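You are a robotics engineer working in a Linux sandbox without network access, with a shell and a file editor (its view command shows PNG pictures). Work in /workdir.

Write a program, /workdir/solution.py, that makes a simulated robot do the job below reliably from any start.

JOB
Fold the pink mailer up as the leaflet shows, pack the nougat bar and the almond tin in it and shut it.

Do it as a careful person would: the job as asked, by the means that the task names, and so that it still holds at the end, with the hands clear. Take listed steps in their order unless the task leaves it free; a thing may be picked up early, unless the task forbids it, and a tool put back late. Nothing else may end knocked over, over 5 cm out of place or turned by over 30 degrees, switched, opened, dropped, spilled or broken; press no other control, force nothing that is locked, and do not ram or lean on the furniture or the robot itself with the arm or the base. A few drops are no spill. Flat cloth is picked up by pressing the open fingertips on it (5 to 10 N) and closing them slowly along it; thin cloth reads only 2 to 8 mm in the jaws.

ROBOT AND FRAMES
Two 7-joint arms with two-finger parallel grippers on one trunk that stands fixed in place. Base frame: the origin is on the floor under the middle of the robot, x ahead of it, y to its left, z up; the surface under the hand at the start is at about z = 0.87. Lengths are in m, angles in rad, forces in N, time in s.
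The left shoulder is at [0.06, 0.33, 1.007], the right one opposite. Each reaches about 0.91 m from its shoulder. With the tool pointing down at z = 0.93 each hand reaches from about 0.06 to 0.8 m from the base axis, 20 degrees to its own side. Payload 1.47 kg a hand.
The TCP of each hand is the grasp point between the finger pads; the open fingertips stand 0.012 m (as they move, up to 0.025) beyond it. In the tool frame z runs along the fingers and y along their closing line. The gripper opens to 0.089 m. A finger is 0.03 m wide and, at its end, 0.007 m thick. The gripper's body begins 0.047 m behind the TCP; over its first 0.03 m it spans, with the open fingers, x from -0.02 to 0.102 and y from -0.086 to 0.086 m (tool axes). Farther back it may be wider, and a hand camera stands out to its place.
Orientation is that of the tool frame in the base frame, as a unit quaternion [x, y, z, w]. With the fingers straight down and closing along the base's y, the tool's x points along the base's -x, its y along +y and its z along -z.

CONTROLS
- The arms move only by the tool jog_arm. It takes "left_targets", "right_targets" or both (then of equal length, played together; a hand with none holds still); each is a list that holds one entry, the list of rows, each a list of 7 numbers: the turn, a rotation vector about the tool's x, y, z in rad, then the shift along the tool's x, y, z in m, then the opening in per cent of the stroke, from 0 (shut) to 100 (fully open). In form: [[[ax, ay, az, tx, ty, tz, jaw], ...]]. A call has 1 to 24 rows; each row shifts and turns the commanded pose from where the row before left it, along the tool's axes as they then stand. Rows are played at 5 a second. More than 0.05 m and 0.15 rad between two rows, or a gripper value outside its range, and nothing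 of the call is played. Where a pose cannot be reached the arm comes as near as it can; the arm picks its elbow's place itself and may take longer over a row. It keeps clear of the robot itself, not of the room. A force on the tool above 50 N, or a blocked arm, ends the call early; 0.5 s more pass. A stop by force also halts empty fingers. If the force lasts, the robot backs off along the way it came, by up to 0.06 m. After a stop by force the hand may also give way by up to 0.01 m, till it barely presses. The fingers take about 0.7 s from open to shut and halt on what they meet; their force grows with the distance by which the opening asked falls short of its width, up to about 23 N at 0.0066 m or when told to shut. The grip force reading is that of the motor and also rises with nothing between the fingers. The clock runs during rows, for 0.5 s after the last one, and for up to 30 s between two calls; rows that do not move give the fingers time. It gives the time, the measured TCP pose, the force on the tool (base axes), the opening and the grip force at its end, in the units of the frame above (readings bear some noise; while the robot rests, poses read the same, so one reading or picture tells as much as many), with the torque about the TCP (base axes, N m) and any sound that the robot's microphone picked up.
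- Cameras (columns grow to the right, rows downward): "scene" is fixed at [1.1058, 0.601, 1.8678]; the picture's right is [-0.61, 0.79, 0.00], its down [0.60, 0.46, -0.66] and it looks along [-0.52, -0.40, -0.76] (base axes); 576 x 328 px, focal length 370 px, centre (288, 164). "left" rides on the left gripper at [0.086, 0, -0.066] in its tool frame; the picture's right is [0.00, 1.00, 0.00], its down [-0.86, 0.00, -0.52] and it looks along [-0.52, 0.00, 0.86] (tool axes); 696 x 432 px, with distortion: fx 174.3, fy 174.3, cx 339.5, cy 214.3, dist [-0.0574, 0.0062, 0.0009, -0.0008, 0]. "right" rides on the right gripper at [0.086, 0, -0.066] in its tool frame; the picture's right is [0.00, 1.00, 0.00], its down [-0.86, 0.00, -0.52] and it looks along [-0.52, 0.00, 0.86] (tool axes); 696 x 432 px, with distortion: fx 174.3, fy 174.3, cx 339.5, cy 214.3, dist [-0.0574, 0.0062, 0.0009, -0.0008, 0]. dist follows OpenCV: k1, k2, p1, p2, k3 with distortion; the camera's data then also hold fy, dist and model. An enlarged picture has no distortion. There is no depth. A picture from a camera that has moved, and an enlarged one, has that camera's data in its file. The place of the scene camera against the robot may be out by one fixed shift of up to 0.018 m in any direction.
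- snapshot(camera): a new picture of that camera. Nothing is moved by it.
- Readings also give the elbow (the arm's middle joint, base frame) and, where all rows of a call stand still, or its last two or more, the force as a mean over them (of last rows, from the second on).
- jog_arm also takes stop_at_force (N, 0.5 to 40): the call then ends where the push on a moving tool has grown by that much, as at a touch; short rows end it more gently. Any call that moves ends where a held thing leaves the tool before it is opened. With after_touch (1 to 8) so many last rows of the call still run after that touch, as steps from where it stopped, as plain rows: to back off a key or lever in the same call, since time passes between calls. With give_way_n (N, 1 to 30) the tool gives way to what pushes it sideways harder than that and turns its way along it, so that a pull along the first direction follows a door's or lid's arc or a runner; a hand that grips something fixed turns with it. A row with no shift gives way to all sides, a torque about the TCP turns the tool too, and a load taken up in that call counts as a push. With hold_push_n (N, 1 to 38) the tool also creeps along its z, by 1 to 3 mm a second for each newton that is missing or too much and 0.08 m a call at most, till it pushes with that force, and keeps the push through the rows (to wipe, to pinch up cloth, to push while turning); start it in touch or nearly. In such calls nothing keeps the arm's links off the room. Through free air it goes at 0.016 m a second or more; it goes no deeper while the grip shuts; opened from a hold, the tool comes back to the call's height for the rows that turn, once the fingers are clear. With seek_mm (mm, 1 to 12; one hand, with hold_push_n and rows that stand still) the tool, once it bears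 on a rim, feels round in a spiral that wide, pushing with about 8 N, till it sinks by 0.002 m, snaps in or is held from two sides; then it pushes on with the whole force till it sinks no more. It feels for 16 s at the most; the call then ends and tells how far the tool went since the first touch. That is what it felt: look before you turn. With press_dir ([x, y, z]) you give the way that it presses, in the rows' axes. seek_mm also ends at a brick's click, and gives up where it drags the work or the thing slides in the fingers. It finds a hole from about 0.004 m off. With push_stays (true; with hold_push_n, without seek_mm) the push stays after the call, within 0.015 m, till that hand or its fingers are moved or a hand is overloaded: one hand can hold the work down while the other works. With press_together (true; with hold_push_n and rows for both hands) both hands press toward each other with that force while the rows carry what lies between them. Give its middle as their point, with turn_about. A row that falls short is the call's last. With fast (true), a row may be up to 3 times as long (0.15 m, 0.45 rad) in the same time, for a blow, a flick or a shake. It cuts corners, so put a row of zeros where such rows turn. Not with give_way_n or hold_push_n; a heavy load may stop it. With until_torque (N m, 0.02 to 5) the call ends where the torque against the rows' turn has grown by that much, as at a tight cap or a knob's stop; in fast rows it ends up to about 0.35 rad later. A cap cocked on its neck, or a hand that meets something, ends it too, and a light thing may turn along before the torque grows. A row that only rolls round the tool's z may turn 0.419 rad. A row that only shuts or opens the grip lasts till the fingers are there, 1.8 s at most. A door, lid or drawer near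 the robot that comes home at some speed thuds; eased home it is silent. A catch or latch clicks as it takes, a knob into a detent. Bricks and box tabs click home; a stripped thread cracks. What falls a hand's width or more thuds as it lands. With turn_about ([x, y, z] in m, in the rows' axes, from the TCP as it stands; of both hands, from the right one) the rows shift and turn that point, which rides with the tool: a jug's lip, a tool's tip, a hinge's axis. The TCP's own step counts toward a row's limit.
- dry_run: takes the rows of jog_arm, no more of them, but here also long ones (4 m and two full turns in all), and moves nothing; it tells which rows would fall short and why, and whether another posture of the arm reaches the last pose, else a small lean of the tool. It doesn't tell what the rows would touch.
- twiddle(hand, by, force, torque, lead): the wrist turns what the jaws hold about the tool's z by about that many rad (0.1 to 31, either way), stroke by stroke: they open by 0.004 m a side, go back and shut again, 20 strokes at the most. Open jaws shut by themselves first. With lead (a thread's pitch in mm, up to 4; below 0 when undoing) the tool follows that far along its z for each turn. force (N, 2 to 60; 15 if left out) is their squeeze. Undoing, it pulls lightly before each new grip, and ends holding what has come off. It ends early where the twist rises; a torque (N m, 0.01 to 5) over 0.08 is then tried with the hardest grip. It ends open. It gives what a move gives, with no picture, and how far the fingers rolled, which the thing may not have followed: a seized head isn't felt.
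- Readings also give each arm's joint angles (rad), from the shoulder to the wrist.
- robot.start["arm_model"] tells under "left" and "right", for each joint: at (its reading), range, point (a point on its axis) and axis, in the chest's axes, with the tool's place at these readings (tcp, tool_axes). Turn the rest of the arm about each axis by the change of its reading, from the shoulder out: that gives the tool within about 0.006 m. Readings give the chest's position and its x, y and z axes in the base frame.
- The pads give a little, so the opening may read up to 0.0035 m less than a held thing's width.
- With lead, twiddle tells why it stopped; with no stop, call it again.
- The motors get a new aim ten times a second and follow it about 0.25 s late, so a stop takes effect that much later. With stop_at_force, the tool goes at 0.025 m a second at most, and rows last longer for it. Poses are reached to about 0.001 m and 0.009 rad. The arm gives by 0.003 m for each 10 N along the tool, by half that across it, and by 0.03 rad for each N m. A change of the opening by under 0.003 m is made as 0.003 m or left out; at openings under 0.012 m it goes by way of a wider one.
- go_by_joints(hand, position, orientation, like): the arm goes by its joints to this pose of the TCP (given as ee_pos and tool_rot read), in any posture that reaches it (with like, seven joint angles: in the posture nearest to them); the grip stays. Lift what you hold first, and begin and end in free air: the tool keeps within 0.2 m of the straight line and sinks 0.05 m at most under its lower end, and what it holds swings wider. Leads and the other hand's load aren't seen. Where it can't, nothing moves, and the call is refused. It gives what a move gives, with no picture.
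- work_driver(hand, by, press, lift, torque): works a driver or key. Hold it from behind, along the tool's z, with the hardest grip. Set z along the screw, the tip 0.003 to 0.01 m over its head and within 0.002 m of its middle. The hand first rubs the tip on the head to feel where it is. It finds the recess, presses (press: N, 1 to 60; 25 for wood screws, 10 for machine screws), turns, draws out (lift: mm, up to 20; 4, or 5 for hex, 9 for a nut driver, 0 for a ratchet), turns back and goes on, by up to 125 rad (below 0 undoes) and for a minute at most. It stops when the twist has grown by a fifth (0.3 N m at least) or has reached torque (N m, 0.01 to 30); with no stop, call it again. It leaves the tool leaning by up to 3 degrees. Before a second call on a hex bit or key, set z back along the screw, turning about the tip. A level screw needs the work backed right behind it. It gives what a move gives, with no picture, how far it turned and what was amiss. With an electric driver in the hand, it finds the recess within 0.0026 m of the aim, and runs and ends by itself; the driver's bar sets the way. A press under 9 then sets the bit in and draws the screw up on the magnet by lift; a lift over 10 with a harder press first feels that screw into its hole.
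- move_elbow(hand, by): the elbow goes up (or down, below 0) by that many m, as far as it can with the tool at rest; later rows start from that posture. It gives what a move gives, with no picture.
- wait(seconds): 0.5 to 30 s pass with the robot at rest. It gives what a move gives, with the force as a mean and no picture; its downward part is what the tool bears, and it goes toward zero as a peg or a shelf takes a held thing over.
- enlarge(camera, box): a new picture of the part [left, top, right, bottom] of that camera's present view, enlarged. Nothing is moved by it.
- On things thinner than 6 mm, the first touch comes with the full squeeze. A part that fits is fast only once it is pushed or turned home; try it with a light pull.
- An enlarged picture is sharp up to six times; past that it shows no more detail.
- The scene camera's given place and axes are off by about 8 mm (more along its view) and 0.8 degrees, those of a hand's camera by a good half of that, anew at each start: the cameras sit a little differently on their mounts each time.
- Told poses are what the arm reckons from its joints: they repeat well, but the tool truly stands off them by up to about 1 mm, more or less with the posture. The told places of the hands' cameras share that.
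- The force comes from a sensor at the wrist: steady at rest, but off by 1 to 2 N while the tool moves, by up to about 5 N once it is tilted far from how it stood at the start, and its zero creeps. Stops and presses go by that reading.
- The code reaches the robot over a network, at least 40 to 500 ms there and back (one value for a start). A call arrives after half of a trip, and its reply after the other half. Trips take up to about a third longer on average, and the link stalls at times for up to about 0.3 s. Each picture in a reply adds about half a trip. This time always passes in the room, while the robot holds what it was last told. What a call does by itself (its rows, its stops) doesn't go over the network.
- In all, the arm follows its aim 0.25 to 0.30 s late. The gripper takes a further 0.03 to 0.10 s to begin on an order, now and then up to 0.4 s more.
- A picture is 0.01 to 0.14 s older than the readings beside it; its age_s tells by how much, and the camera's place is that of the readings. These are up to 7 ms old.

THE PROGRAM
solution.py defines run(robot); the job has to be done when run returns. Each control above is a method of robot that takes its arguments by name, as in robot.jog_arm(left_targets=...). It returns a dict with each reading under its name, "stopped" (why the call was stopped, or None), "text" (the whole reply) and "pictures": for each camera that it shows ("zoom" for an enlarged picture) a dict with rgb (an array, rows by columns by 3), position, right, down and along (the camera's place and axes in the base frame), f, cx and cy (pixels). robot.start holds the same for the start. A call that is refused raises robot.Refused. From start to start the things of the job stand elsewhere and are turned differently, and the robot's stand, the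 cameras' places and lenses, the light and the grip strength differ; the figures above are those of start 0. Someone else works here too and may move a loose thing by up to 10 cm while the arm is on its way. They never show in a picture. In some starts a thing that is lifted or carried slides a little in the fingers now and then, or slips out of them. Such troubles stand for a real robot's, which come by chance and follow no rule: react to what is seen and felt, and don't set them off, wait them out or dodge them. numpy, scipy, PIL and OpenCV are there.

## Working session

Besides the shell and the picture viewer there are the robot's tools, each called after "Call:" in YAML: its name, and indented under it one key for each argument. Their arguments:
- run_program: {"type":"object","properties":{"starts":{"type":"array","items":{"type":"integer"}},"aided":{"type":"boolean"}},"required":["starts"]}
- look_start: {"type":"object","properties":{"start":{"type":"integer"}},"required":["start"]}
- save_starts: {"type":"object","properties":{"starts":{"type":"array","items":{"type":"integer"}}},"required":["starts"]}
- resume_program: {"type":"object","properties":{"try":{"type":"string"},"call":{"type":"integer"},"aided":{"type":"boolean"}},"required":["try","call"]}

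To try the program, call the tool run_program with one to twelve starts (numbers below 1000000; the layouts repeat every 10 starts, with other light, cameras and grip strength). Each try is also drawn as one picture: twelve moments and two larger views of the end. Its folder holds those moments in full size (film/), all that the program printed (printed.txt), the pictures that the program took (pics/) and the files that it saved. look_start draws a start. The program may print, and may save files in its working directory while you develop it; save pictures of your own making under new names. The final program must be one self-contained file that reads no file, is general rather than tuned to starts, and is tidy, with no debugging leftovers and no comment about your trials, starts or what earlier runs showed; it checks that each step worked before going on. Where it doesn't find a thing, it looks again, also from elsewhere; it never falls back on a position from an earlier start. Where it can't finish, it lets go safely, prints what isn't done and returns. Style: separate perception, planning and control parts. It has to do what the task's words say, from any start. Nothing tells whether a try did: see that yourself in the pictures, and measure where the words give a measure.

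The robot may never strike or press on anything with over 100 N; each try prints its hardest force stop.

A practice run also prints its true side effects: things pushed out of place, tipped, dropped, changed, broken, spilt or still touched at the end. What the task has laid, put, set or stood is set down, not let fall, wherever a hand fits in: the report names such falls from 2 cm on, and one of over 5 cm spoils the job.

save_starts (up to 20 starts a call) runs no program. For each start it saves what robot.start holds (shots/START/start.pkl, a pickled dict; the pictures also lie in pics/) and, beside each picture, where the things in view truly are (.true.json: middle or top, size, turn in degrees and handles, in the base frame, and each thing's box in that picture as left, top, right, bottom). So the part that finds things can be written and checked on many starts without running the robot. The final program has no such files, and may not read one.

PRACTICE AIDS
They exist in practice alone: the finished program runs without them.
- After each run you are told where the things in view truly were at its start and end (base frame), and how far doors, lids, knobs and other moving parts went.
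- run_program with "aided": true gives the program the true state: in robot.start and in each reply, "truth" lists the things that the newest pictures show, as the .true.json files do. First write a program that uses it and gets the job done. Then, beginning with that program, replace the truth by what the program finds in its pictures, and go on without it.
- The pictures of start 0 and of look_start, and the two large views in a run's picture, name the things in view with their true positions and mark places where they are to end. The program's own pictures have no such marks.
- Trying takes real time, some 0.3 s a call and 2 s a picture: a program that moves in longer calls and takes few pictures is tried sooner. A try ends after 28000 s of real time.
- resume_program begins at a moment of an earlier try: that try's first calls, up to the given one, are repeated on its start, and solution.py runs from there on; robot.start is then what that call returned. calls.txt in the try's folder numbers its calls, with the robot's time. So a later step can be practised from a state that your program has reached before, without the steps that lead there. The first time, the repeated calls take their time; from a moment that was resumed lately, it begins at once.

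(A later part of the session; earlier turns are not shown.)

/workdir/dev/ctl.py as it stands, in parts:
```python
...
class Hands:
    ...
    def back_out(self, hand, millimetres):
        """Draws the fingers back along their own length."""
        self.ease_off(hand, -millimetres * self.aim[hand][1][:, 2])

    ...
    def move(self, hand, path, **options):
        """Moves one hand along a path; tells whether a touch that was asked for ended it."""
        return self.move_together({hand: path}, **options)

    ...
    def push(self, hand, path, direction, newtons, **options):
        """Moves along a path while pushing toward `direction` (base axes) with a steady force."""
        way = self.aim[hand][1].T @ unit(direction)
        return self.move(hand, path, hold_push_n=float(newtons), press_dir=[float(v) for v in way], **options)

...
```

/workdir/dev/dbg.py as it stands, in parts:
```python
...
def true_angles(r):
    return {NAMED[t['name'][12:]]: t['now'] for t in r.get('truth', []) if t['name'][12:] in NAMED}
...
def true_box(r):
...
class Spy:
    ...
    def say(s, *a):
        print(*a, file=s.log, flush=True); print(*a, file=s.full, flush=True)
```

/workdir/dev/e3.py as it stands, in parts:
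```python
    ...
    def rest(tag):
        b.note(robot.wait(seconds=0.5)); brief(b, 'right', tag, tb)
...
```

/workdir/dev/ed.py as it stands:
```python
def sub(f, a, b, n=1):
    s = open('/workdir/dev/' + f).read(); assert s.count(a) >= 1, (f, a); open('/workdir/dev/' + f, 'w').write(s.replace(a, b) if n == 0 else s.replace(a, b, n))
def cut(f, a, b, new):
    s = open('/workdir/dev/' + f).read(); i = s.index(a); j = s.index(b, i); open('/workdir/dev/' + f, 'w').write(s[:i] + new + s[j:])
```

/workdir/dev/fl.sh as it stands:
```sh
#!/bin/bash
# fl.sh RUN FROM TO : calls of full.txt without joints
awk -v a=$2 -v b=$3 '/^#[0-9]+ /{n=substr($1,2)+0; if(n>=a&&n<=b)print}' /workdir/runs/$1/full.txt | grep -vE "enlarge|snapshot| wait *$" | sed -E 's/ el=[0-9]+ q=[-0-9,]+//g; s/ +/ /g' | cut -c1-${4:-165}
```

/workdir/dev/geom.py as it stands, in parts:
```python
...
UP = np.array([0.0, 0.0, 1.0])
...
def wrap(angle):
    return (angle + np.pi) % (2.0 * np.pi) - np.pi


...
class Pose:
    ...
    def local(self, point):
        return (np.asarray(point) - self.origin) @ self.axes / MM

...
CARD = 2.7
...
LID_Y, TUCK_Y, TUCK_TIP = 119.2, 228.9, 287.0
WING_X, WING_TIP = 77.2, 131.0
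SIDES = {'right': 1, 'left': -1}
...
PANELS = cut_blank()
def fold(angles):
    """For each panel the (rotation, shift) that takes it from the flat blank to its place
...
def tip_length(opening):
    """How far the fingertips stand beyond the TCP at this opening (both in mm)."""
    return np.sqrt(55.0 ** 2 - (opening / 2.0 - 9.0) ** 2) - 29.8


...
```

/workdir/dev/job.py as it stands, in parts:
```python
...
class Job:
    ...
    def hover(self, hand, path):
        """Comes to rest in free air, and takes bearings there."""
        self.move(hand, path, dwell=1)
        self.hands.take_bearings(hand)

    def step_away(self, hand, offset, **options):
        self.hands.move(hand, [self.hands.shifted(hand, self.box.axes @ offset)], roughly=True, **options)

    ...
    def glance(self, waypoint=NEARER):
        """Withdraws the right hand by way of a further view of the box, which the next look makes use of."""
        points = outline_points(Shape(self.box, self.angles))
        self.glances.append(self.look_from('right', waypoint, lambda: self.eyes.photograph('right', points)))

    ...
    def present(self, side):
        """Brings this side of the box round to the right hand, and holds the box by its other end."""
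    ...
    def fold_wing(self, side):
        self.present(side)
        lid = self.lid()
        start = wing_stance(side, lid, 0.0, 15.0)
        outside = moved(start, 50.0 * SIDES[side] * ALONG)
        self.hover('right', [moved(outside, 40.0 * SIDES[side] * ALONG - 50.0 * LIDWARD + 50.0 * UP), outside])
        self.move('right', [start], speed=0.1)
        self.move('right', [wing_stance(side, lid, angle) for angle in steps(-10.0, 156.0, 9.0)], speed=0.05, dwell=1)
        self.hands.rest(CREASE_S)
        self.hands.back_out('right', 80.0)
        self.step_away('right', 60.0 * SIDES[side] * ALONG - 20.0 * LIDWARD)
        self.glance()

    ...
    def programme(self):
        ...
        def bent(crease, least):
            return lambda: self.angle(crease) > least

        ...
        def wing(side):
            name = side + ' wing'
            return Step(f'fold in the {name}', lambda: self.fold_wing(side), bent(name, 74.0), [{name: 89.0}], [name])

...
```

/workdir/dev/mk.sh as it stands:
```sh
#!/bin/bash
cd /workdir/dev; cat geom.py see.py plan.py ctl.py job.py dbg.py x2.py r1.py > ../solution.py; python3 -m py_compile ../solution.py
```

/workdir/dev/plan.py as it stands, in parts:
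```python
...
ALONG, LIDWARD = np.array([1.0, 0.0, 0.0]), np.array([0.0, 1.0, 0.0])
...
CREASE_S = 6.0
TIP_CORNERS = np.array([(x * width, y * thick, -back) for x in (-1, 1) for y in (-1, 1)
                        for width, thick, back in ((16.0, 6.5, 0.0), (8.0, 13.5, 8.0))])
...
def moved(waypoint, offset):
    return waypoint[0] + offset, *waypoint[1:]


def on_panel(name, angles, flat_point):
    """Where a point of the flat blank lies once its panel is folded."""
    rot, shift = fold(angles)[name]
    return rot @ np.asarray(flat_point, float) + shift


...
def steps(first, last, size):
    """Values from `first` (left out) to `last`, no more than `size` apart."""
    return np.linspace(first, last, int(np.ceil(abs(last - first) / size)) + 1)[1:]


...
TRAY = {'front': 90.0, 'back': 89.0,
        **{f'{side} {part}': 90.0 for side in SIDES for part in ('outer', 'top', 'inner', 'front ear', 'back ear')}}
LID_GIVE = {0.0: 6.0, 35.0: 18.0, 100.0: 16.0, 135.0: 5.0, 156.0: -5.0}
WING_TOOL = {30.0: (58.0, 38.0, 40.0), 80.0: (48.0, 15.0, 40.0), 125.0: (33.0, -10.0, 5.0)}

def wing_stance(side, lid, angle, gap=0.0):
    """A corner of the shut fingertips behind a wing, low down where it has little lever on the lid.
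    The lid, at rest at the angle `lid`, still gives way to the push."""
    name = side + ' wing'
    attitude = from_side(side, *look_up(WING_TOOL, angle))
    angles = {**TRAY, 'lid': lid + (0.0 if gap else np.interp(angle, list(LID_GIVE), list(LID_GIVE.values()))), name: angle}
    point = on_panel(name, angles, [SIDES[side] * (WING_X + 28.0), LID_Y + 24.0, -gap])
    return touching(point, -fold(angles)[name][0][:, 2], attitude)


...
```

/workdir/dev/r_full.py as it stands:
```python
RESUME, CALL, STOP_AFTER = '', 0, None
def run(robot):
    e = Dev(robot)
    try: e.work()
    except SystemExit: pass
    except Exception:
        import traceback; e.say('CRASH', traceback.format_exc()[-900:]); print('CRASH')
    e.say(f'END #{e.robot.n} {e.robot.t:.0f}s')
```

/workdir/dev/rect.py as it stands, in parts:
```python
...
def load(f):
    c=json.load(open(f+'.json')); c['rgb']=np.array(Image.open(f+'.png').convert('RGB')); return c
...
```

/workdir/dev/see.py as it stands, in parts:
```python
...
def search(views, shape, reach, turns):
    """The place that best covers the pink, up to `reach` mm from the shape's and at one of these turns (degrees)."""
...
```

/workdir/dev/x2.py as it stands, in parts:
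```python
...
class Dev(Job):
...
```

```bash
cd /workdir/dev; grep -nE "==|L[0-9]+ " ../runs/047_start23/log.txt | sed -n 38,75p | cut -c1-170; ./fl.sh 047_start23 294 345 190
```

```text
43:== #294 664s fold in the right wing
44:#295 L29 r moved=[-0.  -0.2],0 err=[-0.8  1.3],0.7 cov=0.80 
45:#308 L30 rr moved=[-11.6  -1.6],-3 err=[-16.7  -1. ],-2.2 cov=0.67 RW=-5/62
47:#310 L31 r moved=[-0.2 -0.2],-0 err=[-16.3  -1.5],-2.4 cov=0.69 RW=-5/62
48:#315 L32 lr moved=[13.4  6. ],3 err=[1.  3.7],-0.2 cov=0.80 RW=-5/62
49:#320 L33 r moved=[0.7 3.8],-0 err=[0.9 3.2],-0.2 cov=0.81 RW=-5/62
50:#334 L34 rr moved=[-0.  -0.5],0 err=[0.7 3.2],0.1 cov=0.88 RW=82/82
51:== #334 773s fold in the left wing
52:#342 L35 lr moved=[-5.5 -5. ],-0 err=[-1.8 -1.3],-0.2 cov=0.87 
53:#346 L36 r moved=[-0.7 -1.8],-0 err=[-2.4 -1.4],-0.2 cov=0.59 
54:#358 L37 rr moved=[ 0.7 -2.9],-0 err=[ 2. -5.],-0.7 cov=0.72 LW=97/81 RW=76/82
55:== #358 836s pack the nougat bar
56:#363 L38 lr moved=[-1.4  3.7],-0 err=[-1.3 -2. ],-0.4 cov=0.86 
57:#371 L39 l moved=[0.8 0.1],0 err=[-0.5 -1.8],0.1 cov=0.82 
58:#380 L40 lr moved=[-1.4  7.3],-0 err=[-1.9 -2.4],-0.3 cov=0.85 
60:== #380 881s draw the bar to the front wall
63:#389 L43 lr moved=[20.9 34.2],-6 err=[-1.7 -1.9],-0.4 cov=0.92 
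67:#398 L46 lr moved=[ 0.3 -1.9],-0 err=[-1.6 -2.4],-0.4 cov=0.89 
69:== #398 925s pack the almond tin
70:#403 L48 r moved=[-0.7 -2.4],-0 err=[-2.6 -1.7],-0.2 cov=0.75 
71:#408 L49 lr moved=[0.9 0.2],-0 err=[-1.7 -1.5],-0.3 cov=0.88 
72:#416 L50 r moved=[-1.   0.1],0 err=[-2.6 -1.4],-0.1 cov=0.82 
73:#424 L51 lr moved=[ 0.9 10. ],0 err=[-2.5 -1.5],-0.1 cov=0.88 
75:== #424 981s crease the tuck flap
76:#426 L53 r moved=[-0.5  0. ],-0 err=[-3.  -1.4],-0.1 cov=0.76 
77:#429 L54 r moved=[-2.2 -0.5],-0 err=[-3.  -1.3],-0.2 cov=0.75 
78:#439 L55 r moved=[-1.4 -0.7],0 err=[-4.2 -2.1],0.1 cov=0.78 lid=-32/-33 tuck=66/67
79:== #439 1026s shut the lid
80:#463 L56 lr moved=[-48.3  14.9],20 err=[-2.3 -3.1],0.4 cov=0.83 lid=56/53 RW=82/88 tuck=54/54
85:#473 L57 lr moved=[ 1.4 26.3],-7 err=[-1.9 -3.3],0.3 cov=0.90 lid=57/54 tuck=60/60
88:#483 L58 lr moved=[ 2.7 27.8],-9 err=[-1.6 -3.7],-0.3 cov=0.90 lid=57/54 tuck=62/61
91:#492 L59 lr moved=[ 0.7 25.6],-8 err=[-1.  -4.3],-0.4 cov=0.92 lid=58/55 tuck=62/60
#294 L28 rr moved=[ 0.3 -0.2],0 err=[-0.7 1.6],0.6 cov=0.85 RI=90/86 RO=90/90 RT=90/93
#295 L29 r moved=[-0. -0.2],0 err=[-0.8 1.3],0.7 cov=0.80 
#296 673s hover:2<fold_wing:5 r tip=[252.7 47.9 174.3] F=[0 0 1] op=0.0 
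#297 676s hover:2<fold_wing:5 r tip=[155.2 97.4 63.2] F=[0 0 0] op=0.0 
#298 678s fold_wing:6 r tip=[104.2 96.8 64. ] F=[0 0 1] op=0.0 
#299 681s fold_wing:7 r tip=[93.3 47.8 84. ] F=[5 3 0] op=0.0 RW=52 
#300 684s fold_wing:7 r tip=[55.8 47. 92.5] F=[ 8 -1 5] op=0.0 off=[-10.7 8.4],8 RW=106 lid=15 
#301 691s fold_wing:8 wait off=[-10.9 8.3],8 
#302 693s fold_wing:9 r tip=[ 96. 37.8 156.6] F=[0 0 1] op=0.0 off=[ 5.6 -0.9],-1 RW=62 lid=-4 
#303 694s step_away:1<fold_wing:10 r tip=[155.8 18.2 156.4] F=[0 0 0] op=0.0 off=[ 5.2 -0.8],-1 
#304 698s look_from:2<glance:3 r tip=[189.6 21.1 263.3] F=[0 0 1] op=0.0 off=[ 5.2 -0.8],-1 
#305 701s look_from:2<glance:3 r tip=[226.9 24.3 268.8] F=[0 0 1] op=0.0 off=[ 5.2 -0.8],-1 
#307 704s withdraw:1<look_from:4 r tip=[334.5 52. 269.7] F=[0 0 1] op=0.0 off=[ 5.2 -0.8],-1 
#308 L30 rr moved=[-11.6 -1.6],-3 err=[-16.7 -1. ],-2.2 cov=0.67 RW=-5/62
#309 711s carry:6<present:7 l tip=[-23.3 -62.4 35.8] F=[0 0 0] op=2.9 off=[26.2 -1.1],5 
#310 L31 r moved=[-0.2 -0.2],-0 err=[-16.3 -1.5],-2.4 cov=0.69 RW=-5/62
#311 714s drop_handle:2<present:13 l tip=[-35.6 -57.2 35.3] F=[0 0 0] op=24.0 off=[12.4 2.3],3 
#312 716s drop_handle:3<present:13 l tip=[-36. -58.3 135.2] F=[ 0 0 -1] op=24.0 off=[12.4 2.3],3 tuck=16 
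#313 720s withdraw:1<drop_handle:5 l tip=[-113. -206.3 299.3] F=[0 0 0] op=24.0 off=[12.6 2.2],3 
#315 L32 lr moved=[13.4 6. ],3 err=[1. 3.7],-0.2 cov=0.80 RW=-5/62
#316 726s hover:2<take_handle:6 l tip=[-52. -56.6 82.2] F=[ 0 -1 -1] op=30.1 off=[-1.1 -3.6],0 
#317 729s take_handle:7<present:5 l tip=[-52.7 -56.6 30.9] F=[0 0 0] op=30.1 off=[-1.1 -3.6],0 
#318 731s take_handle:8<present:5 l tip=[-52.7 -56.3 32.8] F=[0 0 2] op=2.9 
#319 735s carry:6<present:7 l tip=[-68.2 -58.5 32.8] F=[0 0 1] op=2.9 off=[-13.7 -4.5],-3 
#320 L33 r moved=[0.7 3.8],-0 err=[0.9 3.2],-0.2 cov=0.81 RW=-5/62
#321 740s hover:2<fold_wing:5 r tip=[251.1 45.2 181. ] F=[0 0 1] op=0.0 off=[-0.7 -3.7],-0 
#322 743s hover:2<fold_wing:5 r tip=[153.7 87.2 74.7] F=[0 0 1] op=0.0 off=[-0.7 -3.7],-0 
#323 745s fold_wing:6 r tip=[104. 87.2 75.4] F=[0 0 1] op=0.0 off=[-0.7 -3.6],0 
#324 749s fold_wing:7 r tip=[90.5 33.2 69.2] F=[1 0 0] op=0.0 off=[-1.1 -2.8],0 RW=65 
#325 752s fold_wing:7 r tip=[56.4 31.9 84.2] F=[ 2 -2 0] op=0.0 off=[-4.2 -1.6],1 RW=139 lid=-11 
#326 759s fold_wing:8 wait off=[-3.8 -1.8],1 
#327 762s fold_wing:9 r tip=[ 98.4 25.2 151.9] F=[0 0 1] op=0.0 off=[-0.7 -3.7],-0 RW=82 lid=-4 
#328 763s step_away:1<fold_wing:10 r tip=[158.2 4.8 151.7] F=[0 0 0] op=0.0 off=[-0.7 -3.7],-0 
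#329 766s look_from:2<glance:3 r tip=[192.1 16.6 263.3] F=[0 0 0] op=0.0 off=[-0.7 -3.7],-0 
#330 770s look_from:2<glance:3 r tip=[228.1 28.9 269.4] F=[0 0 1] op=0.0 off=[-0.7 -3.7],-0 
#332 772s withdraw:1<look_from:4 r tip=[336.1 57. 268.8] F=[0 0 1] op=0.0 off=[-0.7 -3.7],-0 
#333 773s withdraw:4<look_from:4 go_by_joints r tip=[334.6 57.5 267.9] F=[0 0 1] op=0.0 off=[-0.7 -3.7],-0 
#334 L34 rr moved=[-0. -0.5],0 err=[0.7 3.2],0.1 cov=0.88 RW=82/82
#335 780s carry:6<present:7 l tip=[-54.4 12.4 34.6] F=[ 0 0 -1] op=2.9 off=[ 15.4 -20. ],-72 
#336 784s carry:6<present:7 l tip=[47.8 39.7 34.9] F=[-1 -1 4] op=2.9 off=[ 39.6 -34.9],-145 
#337 786s drop_handle:2<present:13 l tip=[-53. -60.3 32.5] F=[0 0 0] op=24.0 off=[-3.7 -3.8],0 
#338 788s drop_handle:3<present:13 l tip=[-53.2 -60. 132.3] F=[0 0 0] op=24.0 off=[-3.7 -3.8],0 
#339 792s withdraw:1<drop_handle:5 l tip=[221.6 50. 298.1] F=[0 0 0] op=24.0 off=[-3.7 -3.7],0 
#340 793s withdraw:4<drop_handle:5 go_by_joints l tip=[221.9 49.5 298.3] F=[0 0 0] op=24.0 off=[-3.7 -3.7],0 
#342 L35 lr moved=[-5.5 -5. ],-0 err=[-1.8 -1.3],-0.2 cov=0.87 
#343 800s hover:2<take_handle:6 l tip=[ 51.4 -54.9 81.5] F=[0 0 0] op=30.1 
#344 803s take_handle:7<present:5 l tip=[ 52.7 -56.7 31.5] F=[ 0 0 -1] op=30.1 
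#345 805s take_handle:8<present:5 l tip=[ 52.6 -56.9 32.1] F=[0 0 0] op=2.9 
```

```bash
cd /workdir/dev; for r in 20 21 22 24 26 27 28; do echo "--- $r"; grep -E "fold_wing:(6|7|9)" ../runs/047_start$r/full.txt | sed -E 's/ el=[0-9]+ q=[-0-9,]+//g; s/ +/ /g; s/ op=0.0//; s/ [0-9]+s fold_wing//' | cut -c1-130; done
```

```text
--- 20
#282:6 r tip=[104.3 97.9 61.5] F=[ 2 -1 -1] 
#283:7 r tip=[93.1 49.3 83.6] F=[ 5 3 -1] RW=57 
#284:7 r tip=[52.3 46.6 88.7] F=[ 2 -2 1] off=[-2. 3.2],1 RW=157 lid=-24 
#286:9 r tip=[ 94.7 39.7 155.3] F=[ 0 -1 0] RW=93 lid=-22 
#306:6 r tip=[-103.3 94.4 68.4] F=[0 1 0] 
#307:7 r tip=[-91.3 40.1 78.6] F=[-4 4 -1] LW=70 
#308:7 r tip=[-53.8 40.5 89. ] F=[-3 -1 0] LW=150 
#310:9 r tip=[-96.4 33.5 155.1] F=[-1 0 0] LW=89 lid=-19 
--- 21
#341:6 r tip=[104.4 96.9 62.3] F=[1 0 0] 
#342:7 r tip=[92.6 48.5 83.6] F=[5 3 0] RW=57 
#343:7 r tip=[52.3 46.7 88.6] F=[ 3 -1 0] off=[-2.9 3.2],1 RW=156 lid=-24 
#345:9 r tip=[ 95.2 39.4 155.6] F=[0 0 0] RW=94 lid=-21 
#365:6 r tip=[-104.1 93.2 69.2] F=[-1 0 0] 
#366:7 r tip=[-91.7 40.3 78.4] F=[-4 4 0] LW=72 
#367:7 r tip=[-54. 39.8 88.2] F=[-2 -1 0] LW=151 
#369:9 r tip=[-97.4 32.2 155.2] F=[0 0 0] LW=89 lid=-18 
--- 22
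#333:6 r tip=[104.9 97.8 62.7] F=[2 0 0] 
#334:7 r tip=[92.8 49.2 84.6] F=[5 3 0] RW=52 
#335:7 r tip=[52.4 46.5 89.5] F=[ 3 -1 0] off=[-3.7 3.5],1 RW=154 lid=-24 
#337:9 r tip=[ 95.6 39.3 156.1] F=[ 1 -1 0] RW=92 lid=-21 
#357:6 r tip=[-104.5 93.8 67.5] F=[-1 0 1] 
#358:7 r tip=[-91.8 39.4 78.1] F=[-4 4 2] LW=67 
#359:7 r tip=[-54.5 39.1 88.4] F=[-3 -1 0] off=[0.9 3.3],-1 LW=147 lid=-19 
#361:9 r tip=[-97. 32.9 155.4] F=[-1 0 0] LW=87 
--- 24
#287:6 r tip=[105.2 96.7 63.2] F=[ 1 -1 0] 
#288:7 r tip=[93.1 48.4 84.8] F=[4 2 0] RW=55 
#289:7 r tip=[53.3 46.4 89.6] F=[ 2 -2 0] off=[-2.8 2.2],1 RW=155 lid=-24 
#291:9 r tip=[ 94.9 39.7 156.4] F=[0 0 0] RW=92 lid=-22 
#311:6 r tip=[-105.1 93.4 68.2] F=[0 0 0] 
#312:7 r tip=[-92.2 40.2 78.5] F=[-2 3 1] LW=69 
#313:7 r tip=[-55.1 39.7 88.7] F=[-2 -1 0] off=[0.5 3.8],-1 LW=147 lid=-20 
#315:9 r tip=[-97.4 32.4 155. ] F=[0 0 0] LW=87 lid=-18 
--- 26
#303:6 r tip=[104.8 96.5 62.4] F=[0 0 0] 
#304:7 r tip=[93.3 47.6 83.8] F=[4 3 0] RW=56 
#305:7 r tip=[53.1 45.5 88.4] F=[ 2 -1 0] off=[-4.4 2.8],1 RW=151 lid=-26 
#307:9 r tip=[ 96. 38.1 155.8] F=[0 0 0] RW=89 lid=-24 
#327:6 r tip=[-104.6 95.4 66.4] F=[ 0 -1 0] 
#328:7 r tip=[-91.9 41.9 78.8] F=[-4 3 1] off=[ 2.9 -1.6],1 LW=58 
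#329:7 r tip=[-54.2 41.2 88.2] F=[-2 -2 0] off=[2.6 3.1],-1 LW=152 lid=-17 
#331:9 r tip=[-96. 35. 155.5] F=[ 0 -1 0] LW=90 
--- 27
#308:6 r tip=[104.7 97.7 63. ] F=[0 0 0] 
#309:7 r tip=[92.6 48.3 84.6] F=[5 3 0] RW=56 
#310:7 r tip=[53.1 46.2 89.4] F=[ 2 -1 -1] RW=157 front=88 lid=-23 
#312:9 r tip=[ 95.4 39.3 156.3] F=[0 1 0] RW=94 lid=-20 
#332:6 r tip=[-104.7 93.5 69.9] F=[0 0 0] 
#333:7 r tip=[-92. 38.9 77.6] F=[-3 2 0] off=[ 3.1 -0.3],1 LW=66 
#334:7 r tip=[-55.7 38.8 88.5] F=[-2 -1 -1] off=[2.1 4. ],-1 LW=142 
#336:9 r tip=[-98.1 31.4 155.2] F=[ 0 0 -1] LW=84 lid=-17 
--- 28
#304:6 r tip=[104.8 96.7 63.6] F=[0 0 0] 
#305:7 r tip=[92.4 46.9 83.2] F=[4 3 0] off=[-3.3 -0.5],-0 RW=55 
#306:7 r tip=[53.2 44.6 88.8] F=[ 3 -2 0] off=[-5.4 2.2],1 RW=150 lid=-23 
#308:9 r tip=[ 95.9 38.4 156.4] F=[0 0 0] RW=90 lid=-20 
#328:6 r tip=[-105.1 94.3 68.8] F=[0 1 1] 
#329:7 r tip=[-92.4 40. 77.6] F=[-3 3 0] off=[ 3.3 -0.5],1 LW=62 RW=87 
#330:7 r tip=[-56.5 38.4 87.5] F=[-2 -1 0] off=[2. 3.1],-1 LW=148 lid=-12 
#332:9 r tip=[-97.4 32.6 154.9] F=[0 0 0] LW=89 
```

```bash
cd /workdir/dev; cat > t3.py <<'E'
import pickle, glob, re, sys
for run in sorted(glob.glob('/workdir/runs/047_*')):
    out=[]
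    lines=open(run+'/log.txt').read().split('\n')
    for i,l in enumerate(lines):
        if l.startswith('==') and 'wing' in l:
            ks=[]
            for m in lines[i+1:]:
                if m.startswith('=='): break
                g=re.search(r' L(\d+) ',m)
                if g: ks.append(int(g.group(1)))
            for k in ks[-2:] if 'start23' not in run else ks:
                d=pickle.load(open(f'{run}/look{k:02d}.pkl','rb'))
                f,t=d['found_angles'],d['angles']
                out.append(f"L{k} lid {f['lid']:.0f}/{t.get('lid',99):.0f} b {f['back']:.0f}/{t.get('back',99):.0f} W {f.get('right wing',0):.0f}/{t.get('right wing',0):.0f} {f.get('left wing',0):.0f}/{t.get('left wing',0):.0f}")
    print(run[-2:], ' | '.join(out))
E
python3 t3.py; grep -n "lid=" ../runs/047_start23/full.txt | sed -E 's/ el=[0-9]+ q=[-0-9,]+//g; s/ +/ /g' | cut -c1-170 | sed -n 1,22p
```

```text
20 L26 lid -34/-33 b 89/89 W 0/0 0/1 | L27 lid -22/-22 b 89/89 W 92/93 0/1 | L29 lid -21/-21 b 89/89 W 93/93 0/1 | L30 lid -18/-18 b 89/89 W 92/92 89/89
21 L33 lid -34/-33 b 89/89 W 0/0 0/1 | L34 lid -21/-21 b 89/89 W 95/94 0/1 | L36 lid -20/-20 b 89/89 W 94/94 0/1 | L37 lid -18/-18 b 89/89 W 94/94 89/89
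22 L32 lid -34/-33 b 89/89 W 0/0 0/1 | L33 lid -22/-21 b 89/89 W 90/92 0/1 | L35 lid -20/-21 b 89/89 W 92/91 0/1 | L36 lid -17/-18 b 89/89 W 92/91 87/87
23 L29 lid -32/-31 b 89/89 W 0/0 0/1 | L30 lid -4/-4 b 89/90 W -5/62 0/1 | L31 lid -3/-4 b 89/90 W -5/62 0/1 | L32 lid -2/-3 b 89/90 W -5/62 0/1 | L33 lid -2/-3 b 89/90 W -5/62 0/1 | L34 lid -3/-4 b 89/89 W 82/82 0/1 | L35 lid -1/-3 b 89/89 W 84/82 0/1 | L36 lid -1/-3 b 89/89 W 82/82 0/1 | L37 lid -5/-4 b 89/89 W 76/82 97/81
24 L27 lid -34/-33 b 89/89 W 0/0 0/1 | L28 lid -22/-22 b 89/89 W 91/92 0/1 | L30 lid -21/-21 b 89/89 W 92/92 0/1 | L31 lid -18/-18 b 89/89 W 92/92 86/87
26 L29 lid -32/-32 b 89/89 W 0/0 0/1 | L30 lid -25/-24 b 89/89 W 88/89 0/1 | L32 lid -23/-24 b 89/89 W 89/89 0/1 | L33 lid -15/-16 b 89/89 W 88/88 91/90
27 L30 lid -33/-32 b 89/89 W 0/0 0/1 | L31 lid -22/-20 b 89/89 W 92/94 0/1 | L33 lid -17/-18 b 89/89 W 95/94 0/1 | L34 lid -17/-17 b 89/89 W 95/94 84/84
28 L29 lid -30/-30 b 89/89 W 0/0 0/1 | L30 lid -21/-20 b 89/89 W 89/90 0/1 | L32 lid -19/-20 b 89/89 W 90/90 0/1 | L33 lid -12/-12 b 89/89 W 87/87 92/89
185:#158 310s scoop:4<raise_back_wall:9 r tip=[-32.5 210.2 133.3] F=[ 0 1 -1] op=44.0 tuck=26 back=21 lid=12 
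188:#161 319s raise_back_wall:12 r tip=[-31.8 314. 32.8] F=[0 0 1] op=0.0 lid=-2 
190:#163 324s raise_back_wall:14 r tip=[-32.6 189.8 150.9] F=[0 1 0] op=0.0 back=41 lid=10 
192:#165 329s raise_back_wall:15 r tip=[-33.1 60.7 48. ] F=[0 3 2] op=0.0 back=88 lid=0 tuck=20 
193:#166 333s overfold_wall:3<raise_back_wall:16 r tip=[-33.4 21.4 32.6] F=[ 7 9 14] op=0.0 back=138 lid=-46 LBE=-7 tuck=18 RBE=-7 
194:#167 335s overfold_wall:9<raise_back_wall:16 r tip=[-33.6 17.5 27.5] F=[ 8 9 21] op=0.0 back=147 lid=-58 LBE=-28 RBE=-28 
195:#168 336s overfold_wall:9<raise_back_wall:16 r tip=[-33.5 16.9 26.6] F=[ 8 10 20] op=0.0 lid=-60 LBE=-33 RBE=-33 
196:#169 343s overfold_wall:10<raise_back_wall:16 wait back=153 lid=-66 LBE=-52 RBE=-52 
197:#170 346s overfold_wall:11<raise_back_wall:16 r tip=[-32.9 84. 40. ] F=[0 0 0] op=0.0 back=89 lid=-34 LBE=-26 RBE=-26 
200:#173 355s withdraw:1<overfold_wall:14 l tip=[ 100.7 -293.5 298.7] F=[0 0 0] op=0.0 r tip=[ 47.2 225.7 269. ] F=[0 0 1] op=0.0 off=[ 1.2 -8.3],2 lid=-31 
203:#175 L18 lr moved=[-0.6 -7.8],2 err=[-1.8 0.6],-0.0 cov=0.93 back=88/85 lid=-36/-31
246:#212 465s fold_ear:4<fold_ears:3 r tip=[-117. 123. 19.] F=[0 0 0] op=0.0 lid=-33 
267:#230 522s right_back_wall:5<roll_side:5 r tip=[-116.1 89.6 123.2] F=[0 0 0] op=0.0 LW=4 front=92 back=92 lid=-26 
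268:#231 524s right_back_wall:6<roll_side:5 r tip=[-115.9 116.5 93.9] F=[0 0 0] op=0.0 LW=2 front=90 back=86 lid=-30 
346:#300 684s fold_wing:7 r tip=[55.8 47. 92.5] F=[ 8 -1 5] op=0.0 off=[-10.7 8.4],8 RW=106 lid=15 
348:#302 693s fold_wing:9 r tip=[ 96. 37.8 156.6] F=[0 0 1] op=0.0 off=[ 5.6 -0.9],-1 RW=62 lid=-4 
356: NOT DONE #308 back=89 front=90 LBE=90 LFE=90 LI=90 LO=90 LT=90 lid=-4 RBE=90 RFE=90 RI=90 RO=90 RT=90 RW=-5 tuck=18
376:#325 752s fold_wing:7 r tip=[56.4 31.9 84.2] F=[ 2 -2 0] op=0.0 off=[-4.2 -1.6],1 RW=139 lid=-11 
378:#327 762s fold_wing:9 r tip=[ 98.4 25.2 151.9] F=[0 0 1] op=0.0 off=[-0.7 -3.7],-0 RW=82 lid=-4 
405:#350 819s fold_wing:7 r tip=[-56.9 29.3 85.9] F=[-3 -1 0] op=0.0 LW=136 LT=90 lid=-1 
408:#353 829s step_away:1<fold_wing:10 r tip=[-157.7 3.2 152.7] F=[0 0 0] op=0.0 lid=-4 
447:#381 889s hover:2<draw_bar:5 r tip=[ 0.4 -19.8 81.5] F=[0 0 0] op=80.8 off=[22.7 36.3],-6 lid=4 RT=92 
```

```bash
cd /workdir/dev; cat > r1.py <<'E'
RESUME, CALL, STOP_AFTER = '047_start23', 294, 'fold in the right wing'
def fold_wing(self, side):
    self.present(side)
    lid = self.lid()
    start = wing_stance(side, lid, 0.0, 15.0)
    outside = moved(start, 50.0 * SIDES[side] * ALONG)
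    self.hover('right', [moved(outside, 40.0 * SIDES[side] * ALONG - 50.0 * LIDWARD + 50.0 * UP), outside])
    self.move('right', [start], speed=0.1)
    for angle in steps(-10.0, 156.0, 12.0):
        self.move('right', [wing_stance(side, lid, angle)], speed=0.05)
        a = true_angles(self.robot.last); t = true_box(self.robot.last); r = self.robot.last
        self.say(f'{angle:.0f}', len(a), a.get('lid'), a.get(side + ' wing'), a.get('back'), np.array(r['right_ft_force']) @ self.box.axes, self.box.local(t.origin)[:2], f'{np.degrees(wrap(t.yaw - self.box.yaw)):.1f}')
    self.say([t['name'] for t in self.robot.last['truth']])
    raise SystemExit
Dev.fold_wing = fold_wing
E
tail -n +2 r_full.py >> r1.py; ./mk.sh
```

```text
(no output)
```

Call:
resume_program:
  try: "047_start23"
  call: 294
  aided: true

```text
start 23: the program ran to its end; ended at 688 s after 20 calls; force stops 0; side effects: gift mailer front is still touched; gift mailer right dust is still touched; picture: runs/048_start23/film.png
truly, at the start (base frame, m): pink mailer middle [0.621, -0.038, 0.871], turned 68.0 degrees; nougat bar middle [0.64, -0.449, 0.879], turned 168.0 degrees; pink mailer inside top [0.618, -0.037, 0.873], turned 68.0 degrees; almond tin middle [0.658, 0.26, 0.88], turned 90.0 degrees; mailer leaflet middle [0.455, 0.443, 1.003], turned 87.0 degrees
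truly, at the end (base frame, m): pink mailer middle [0.544, -0.049, 0.879], turned -109.0 degrees; nougat bar middle [0.642, -0.54, 0.879], turned 160.0 degrees; pink mailer inside top [0.547, -0.05, 0.88], turned -109.0 degrees; almond tin middle [0.658, 0.26, 0.88], turned 90.0 degrees; pink mailer right lid wing middle [0.559, -0.112, 1.002], turned to 121.1 degrees (shut 90.0, open 0.0); pink mailer right wall top middle [0.518, -0.125, 0.949], turned to 92.9 degrees (shut 90.0, open 0.0); pink mailer left front ear middle [0.541, 0.044, 0.902], turned to 89.5 degrees (shut 90.0, open 0.0); pink mailer front wall middle [0.491, -0.029, 0.91], turned to 89.3 degrees (shut 90.0, open 0.0); pink mailer right back ear middle [0.547, -0.137, 0.916], turned to 89.5 degrees (shut 90.0, open 0.0); pink mailer left wall top middle [0.572, 0.036, 0.935], turned to 90.6 degrees (shut 90.0, open 0.0); pink mailer right outer wall middle [0.517, -0.13, 0.918], turned to 89.6 degrees (shut 90.0, open 0.0); pink mailer right inner wall middle [0.519, -0.124, 0.917], turned to 86.5 degrees (shut 90.0, open 0.0); pink mailer left inner wall middle [0.57, 0.03, 0.904], turned to 88.7 degrees (shut 90.0, open 0.0); pink mailer left outer wall middle [0.573, 0.037, 0.903], turned to 89.6 degrees (shut 90.0, open 0.0); pink mailer right front ear middle [0.487, -0.117, 0.916], turned to 89.5 degrees (shut 90.0, open 0.0); pink mailer lid middle [0.599, -0.057, 0.996], turned to 0.9 degrees (shut 90.0, open 0.0)
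truly, parts that move: pink mailer left inner wall turns from 90 (shut) to 0 (open) degrees: -0 at the start, -0 to 111.4 on the way, 88.7 at the end; pink mailer left wall top turns from 90 (shut) to 0 (open) degrees: -0 at the start, -0 to 91.7 on the way, 90.6 at the end; pink mailer left outer wall turns from 90 (shut) to 0 (open) degrees: 0 at the start, 0 to 90.5 on the way, 89.6 at the end; pink mailer left back ear turns from 90 (shut) to 0 (open) degrees: 0 at the start, -52.2 to 151.4 on the way, 89.5 at the end; pink mailer left front ear turns from 90 (shut) to 0 (open) degrees: 0 at the start, -26.7 to 160.4 on the way, 89.5 at the end; pink mailer left lid wing turns from 90 (shut) to 0 (open) degrees: 0 at the start, 0 to 4.1 on the way, 1.4 at the end; pink mailer tuck flap turns from 90 (shut) to 0 (open) degrees: 0 at the start, 0 to 45.5 on the way, 17.7 at the end; pink mailer right lid wing turns from 90 (shut) to 0 (open) degrees: 0 at the start, 0 to 121.1 on the way, 121.1 at the end
```

```bash
cd /workdir/dev; cut -c1-330 ../runs/048_start23/log.txt
```

```text
== #296 0s fold in the right wing
#297 L1 r moved=[-0.4 -0.4],0 err=[-1.1  1.1],0.7 cov=0.80 
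2 12 -31.4 0.1 None [0.1 0.2 0.4] [ 2.1 -0.9] -0.9
14 12 -31.3 3.5 None [0.8 1.4 0.2] [ 2.6 -1. ] -1.4
26 12 -27.1 6.9 None [1.  2.4 0.3] [ 2.8 -1.5] -1.4
37 12 -19.2 13.4 None [2.  3.5 1.1] [ 2.8 -2.6] -1.9
49 12 -13.2 23.0 None [1.7 4.2 1.2] [ 3.1 -3. ] -2.2
61 12 None 35.6 None [2.4 4.2 1.1] [ 2.6 -2.5] -2.3
73 12 None 46.0 None [3. 4. 1.] [ 1.6 -2.3] -1.8
85 12 None 53.1 None [4.5 3.5 1. ] [-0.9 -0.9] -0.8
97 12 None 71.3 None [5.6 2.7 0.6] [-2.2  0.5] -0.4
109 12 None 107.5 None [4.1 1.3 0.7] [-2.  1.] -0.0
120 12 None 105.4 None [5.8 1.9 1.3] [-2.7  1.8] 0.6
132 12 11.1 106.6 None [6.7 0.1 2.2] [-3.2  2.5] 1.9
144 12 5.0 112.6 None [5.8 0.2 2.4] [-5.1  4.6] 3.8
156 12 0.9 121.1 None [5.8 0.  3.1] [-7.6  6.6] 5.8
['pink mailer', 'nougat bar', 'pink mailer inside', 'almond tin', 'pink mailer right lid wing', 'pink mailer right wall top', 'pink mailer left front ear', 'pink mailer front wall', 'pink mailer right back ear', 'pink mailer left wall top', 'pink mailer right outer wall', 'pink mailer right inner wall', 'pink mailer left inner w
END #314 688s
```

```bash
cd /workdir/dev; cat > t4.py <<'E'
exec(open('lk.py').read())
def contact(side, tcp, att, lid):
    """wing angle forced by the finger for this lid angle, and the contact (r,s)"""
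    rot, shift = fold({**TRAY, 'lid': lid})['lid']; p = PANELS[side+' wing']
    c = (tcp + att[:,2]*tip_length(0.0) + TIP_CORNERS @ att.T - shift) @ rot - p.pivot
    out, up = c @ p.out, c[:,2]
    a = np.degrees(np.arctan2(up,out) + np.arcsin(CARD/2/np.hypot(out,up))); k=a.argmax()
    return a[k], np.hypot(out,up)[k], c[k,1]-LID_Y, k
for ang in steps(-10,156,12):
    tcp, att, _ = wing_stance('right', -32.0, ang)
    print(f'{ang:4.0f}', ' | '.join('%4.0f r%3.0f s%3.0f c%d' % contact('right', tcp, att, l) for l in (-32,-20,-10,0,10)))
print(TIP_CORNERS)
E
python3 t4.py
```

```text
   2    8 r 28 s 24 c4 |   -3 r 28 s 24 c4 |  -11 r 28 s 23 c4 |  -17 r 42 s 18 c5 |  -21 r 43 s 15 c5
  14   22 r 29 s 22 c4 |   13 r 28 s 24 c4 |    4 r 28 s 24 c4 |   -5 r 28 s 24 c4 |  -13 r 41 s 19 c5
  26   35 r 32 s 20 c4 |   28 r 30 s 23 c4 |   20 r 28 s 25 c4 |   11 r 27 s 26 c4 |    1 r 27 s 26 c4
  37   49 r 25 s 23 c6 |   40 r 33 s 20 c4 |   35 r 31 s 24 c4 |   28 r 29 s 26 c4 |   19 r 27 s 28 c4
  49   58 r 30 s 19 c6 |   53 r 26 s 24 c6 |   46 r 23 s 27 c6 |   41 r 32 s 26 c4 |   33 r 29 s 29 c4
  61   66 r 32 s 17 c6 |   63 r 29 s 23 c6 |   59 r 25 s 27 c6 |   52 r 21 s 30 c6 |   45 r 30 s 29 c4
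  73   76 r 33 s 16 c6 |   74 r 30 s 22 c6 |   72 r 26 s 26 c6 |   67 r 21 s 30 c6 |   60 r 16 s 33 c6
  85   86 r 34 s 15 c6 |   85 r 30 s 22 c6 |   84 r 26 s 26 c6 |   83 r 21 s 30 c6 |   81 r 15 s 34 c6
  97   96 r 35 s 13 c6 |   96 r 32 s 20 c6 |   97 r 28 s 25 c6 |   99 r 23 s 30 c6 |  101 r 18 s 33 c6
 109  105 r 23 s 16 c2 |  108 r 20 s 21 c2 |  112 r 16 s 24 c2 |  121 r 12 s 26 c2 |  138 r  8 s 27 c2
 120  117 r 30 s 19 c2 |  122 r 26 s 24 c2 |  128 r 22 s 28 c2 |  138 r 18 s 31 c2 |  154 r 15 s 33 c2
 132  129 r 30 s 22 c2 |  136 r 26 s 26 c2 |  145 r 23 s 29 c2 |  158 r 20 s 31 c2 |  174 r 18 s 32 c2
 144  144 r 29 s 24 c2 |  153 r 26 s 27 c2 |  164 r 24 s 29 c2 |  177 r 23 s 30 c2 |  174 r 25 s 41 c3
 156  160 r 31 s 27 c2 |  171 r 18 s 22 c0 |  184 r 18 s 23 c0 |  175 r 31 s 39 c3 |  182 r  8 s 25 c1
[[-16.   -6.5  -0. ]
 [ -8.  -13.5  -8. ]
 [-16.    6.5  -0. ]
 [ -8.   13.5  -8. ]
 [ 16.   -6.5  -0. ]
 [  8.  -13.5  -8. ]
 [ 16.    6.5  -0. ]
 [  8.   13.5  -8. ]]
```

```bash
cd /workdir/dev; python3 - <<'E'
from ed import *
sub('plan.py', """LID_GIVE = {0.0: 6.0, 35.0: 18.0, 100.0: 16.0, 135.0: 5.0, 156.0: -5.0}
""", """WING_END, LID_YIELDS_TO = 160.0, -21.0
LID_GIVE = {35.0: 20.0, 100.0: 17.0, 135.0: -2.0, WING_END: -16.0}
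""")
sub('plan.py', """    angles = {**TRAY, 'lid': lid + (0.0 if gap else np.interp(angle, list(LID_GIVE), list(LID_GIVE.values()))), name: angle}
    point = on_panel(name, angles, [SIDES[side] * (WING_X + 28.0), LID_Y + 24.0, -gap])
""", """    course = {0.0: lid + 6.0, **{key: max(lid, LID_YIELDS_TO) + give for key, give in LID_GIVE.items()}}
    angles = {**TRAY, 'lid': lid if gap else np.interp(angle, list(course), list(course.values())), name: angle}
    point = on_panel(name, angles, [SIDES[side] * (WING_X + 30.0), LID_Y + 24.0, -gap])
""")
sub('plan.py', "The lid, at rest at the angle `lid`, still gives way to the push.", "The lid, at rest at the angle `lid`, and the box in the other hand still give way to the push.")
sub('job.py', "steps(-10.0, 156.0, 9.0)", "steps(-10.0, WING_END, 9.0)")
sub('job.py', "bent(name, 74.0), [{name: 89.0}], [name])", "bent(name, 86.0), [{name: 94.0}], [name])")
E
cat > r1.py <<'E'
RESUME, CALL, STOP_AFTER = '047_start23', 294, 'fold in the left wing'
def fold_wing(self, side):
    self.present(side)
    lid = self.lid()
    start = wing_stance(side, lid, 0.0, 15.0)
    outside = moved(start, 50.0 * SIDES[side] * ALONG)
    self.hover('right', [moved(outside, 40.0 * SIDES[side] * ALONG - 50.0 * LIDWARD + 50.0 * UP), outside])
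    self.move('right', [start], speed=0.1)
    for angle in steps(-10.0, WING_END, 12.0):
        self.move('right', [wing_stance(side, lid, angle)], speed=0.05)
        a = true_angles(self.robot.last); t = true_box(self.robot.last); r = self.robot.last
        self.say(f'{angle:.0f}', a.get('lid'), a.get(side + ' wing'), np.array(r['right_ft_force']) @ self.box.axes, self.box.local(t.origin)[:2], f'{np.degrees(wrap(t.yaw - self.box.yaw)):.1f}')
    self.hands.rest(CREASE_S)
    self.say(true_angles(self.robot.last).get(side + ' wing'))
    self.hands.back_out('right', 80.0)
    self.step_away('right', 60.0 * SIDES[side] * ALONG - 20.0 * LIDWARD)
    self.glance()
Dev.fold_wing = fold_wing
E
tail -n +2 r_full.py >> r1.py; ./mk.sh
```

```text
(no output)
```

Call:
resume_program:
  try: "047_start23"
  call: 294
  aided: true

```text
start 23: the program ran to its end; ended at 860 s after 114 calls; force stops 0; side effects: none; picture: runs/049_start23/film.png
truly, at the start (base frame, m): pink mailer middle [0.621, -0.038, 0.871], turned 68.0 degrees; nougat bar middle [0.64, -0.449, 0.879], turned 168.0 degrees; pink mailer inside top [0.618, -0.037, 0.873], turned 68.0 degrees; almond tin middle [0.658, 0.26, 0.88], turned 90.0 degrees; mailer leaflet middle [0.455, 0.443, 1.003], turned 87.0 degrees
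truly, at the end (base frame, m): pink mailer middle [0.533, -0.055, 0.871], turned -115.0 degrees; nougat bar middle [0.642, -0.54, 0.879], turned 160.0 degrees; pink mailer inside top [0.537, -0.056, 0.873], turned -115.0 degrees; almond tin middle [0.658, 0.26, 0.88], turned 90.0 degrees; pink mailer right lid wing middle [0.556, -0.166, 0.992], turned to 53.9 degrees (shut 90.0, open 0.0); pink mailer left wall top middle [0.569, 0.023, 0.934], turned to 90.5 degrees (shut 90.0, open 0.0); pink mailer right wall top middle [0.497, -0.132, 0.934], turned to 92.8 degrees (shut 90.0, open 0.0); pink mailer left front ear middle [0.54, 0.036, 0.902], turned to 89.5 degrees (shut 90.0, open 0.0); pink mailer front wall middle [0.481, -0.03, 0.903], turned to 89.0 degrees (shut 90.0, open 0.0); pink mailer tuck flap middle [0.638, -0.104, 1.058], turned to 17.7 degrees (shut 90.0, open 0.0); pink mailer right outer wall middle [0.495, -0.135, 0.903], turned to 89.6 degrees (shut 90.0, open 0.0); pink mailer right back ear middle [0.525, -0.145, 0.902], turned to 89.5 degrees (shut 90.0, open 0.0); pink mailer left outer wall middle [0.571, 0.026, 0.903], turned to 89.6 degrees (shut 90.0, open 0.0); pink mailer left inner wall middle [0.568, 0.019, 0.903], turned to 88.8 degrees (shut 90.0, open 0.0); pink mailer right inner wall middle [0.498, -0.128, 0.903], turned to 86.5 degrees (shut 90.0, open 0.0); pink mailer left lid wing middle [0.651, 0.0, 0.983], turned to 1.3 degrees (shut 90.0, open 0.0)
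truly, parts that move: pink mailer front wall turns from 90 (shut) to 0 (open) degrees: 89.6 at the start, 88.1 to 91.2 on the way, 89 at the end; pink mailer left wall top turns from 90 (shut) to 0 (open) degrees: 90.6 at the start, 90.5 to 90.6 on the way, 90.5 at the end; pink mailer left inner wall turns from 90 (shut) to 0 (open) degrees: 88.7 at the start, 88.7 to 88.8 on the way, 88.8 at the end; pink mailer left outer wall turns from 90 (shut) to 0 (open) degrees: 89.6 at the start, 89.6 to 89.6 on the way, 89.6 at the end; pink mailer left back ear turns from 90 (shut) to 0 (open) degrees: 89.5 at the start, 89.5 to 89.5 on the way, 89.5 at the end; pink mailer back wall turns from 90 (shut) to 0 (open) degrees: 89.3 at the start, 89.2 to 91.2 on the way, 89.4 at the end; pink mailer right front ear turns from 90 (shut) to 0 (open) degrees: 89.5 at the start, 89.5 to 89.5 on the way, 89.5 at the end; pink mailer right inner wall turns from 90 (shut) to 0 (open) degrees: 86.4 at the start, 86.4 to 86.5 on the way, 86.5 at the end
Stopped: 4 tries have failed. Not done: fold in the right wing; fold in the left wing; pack the nougat bar; draw the bar to the front wall; pack the almond tin; crease the tuck flap; shut the lid.
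```

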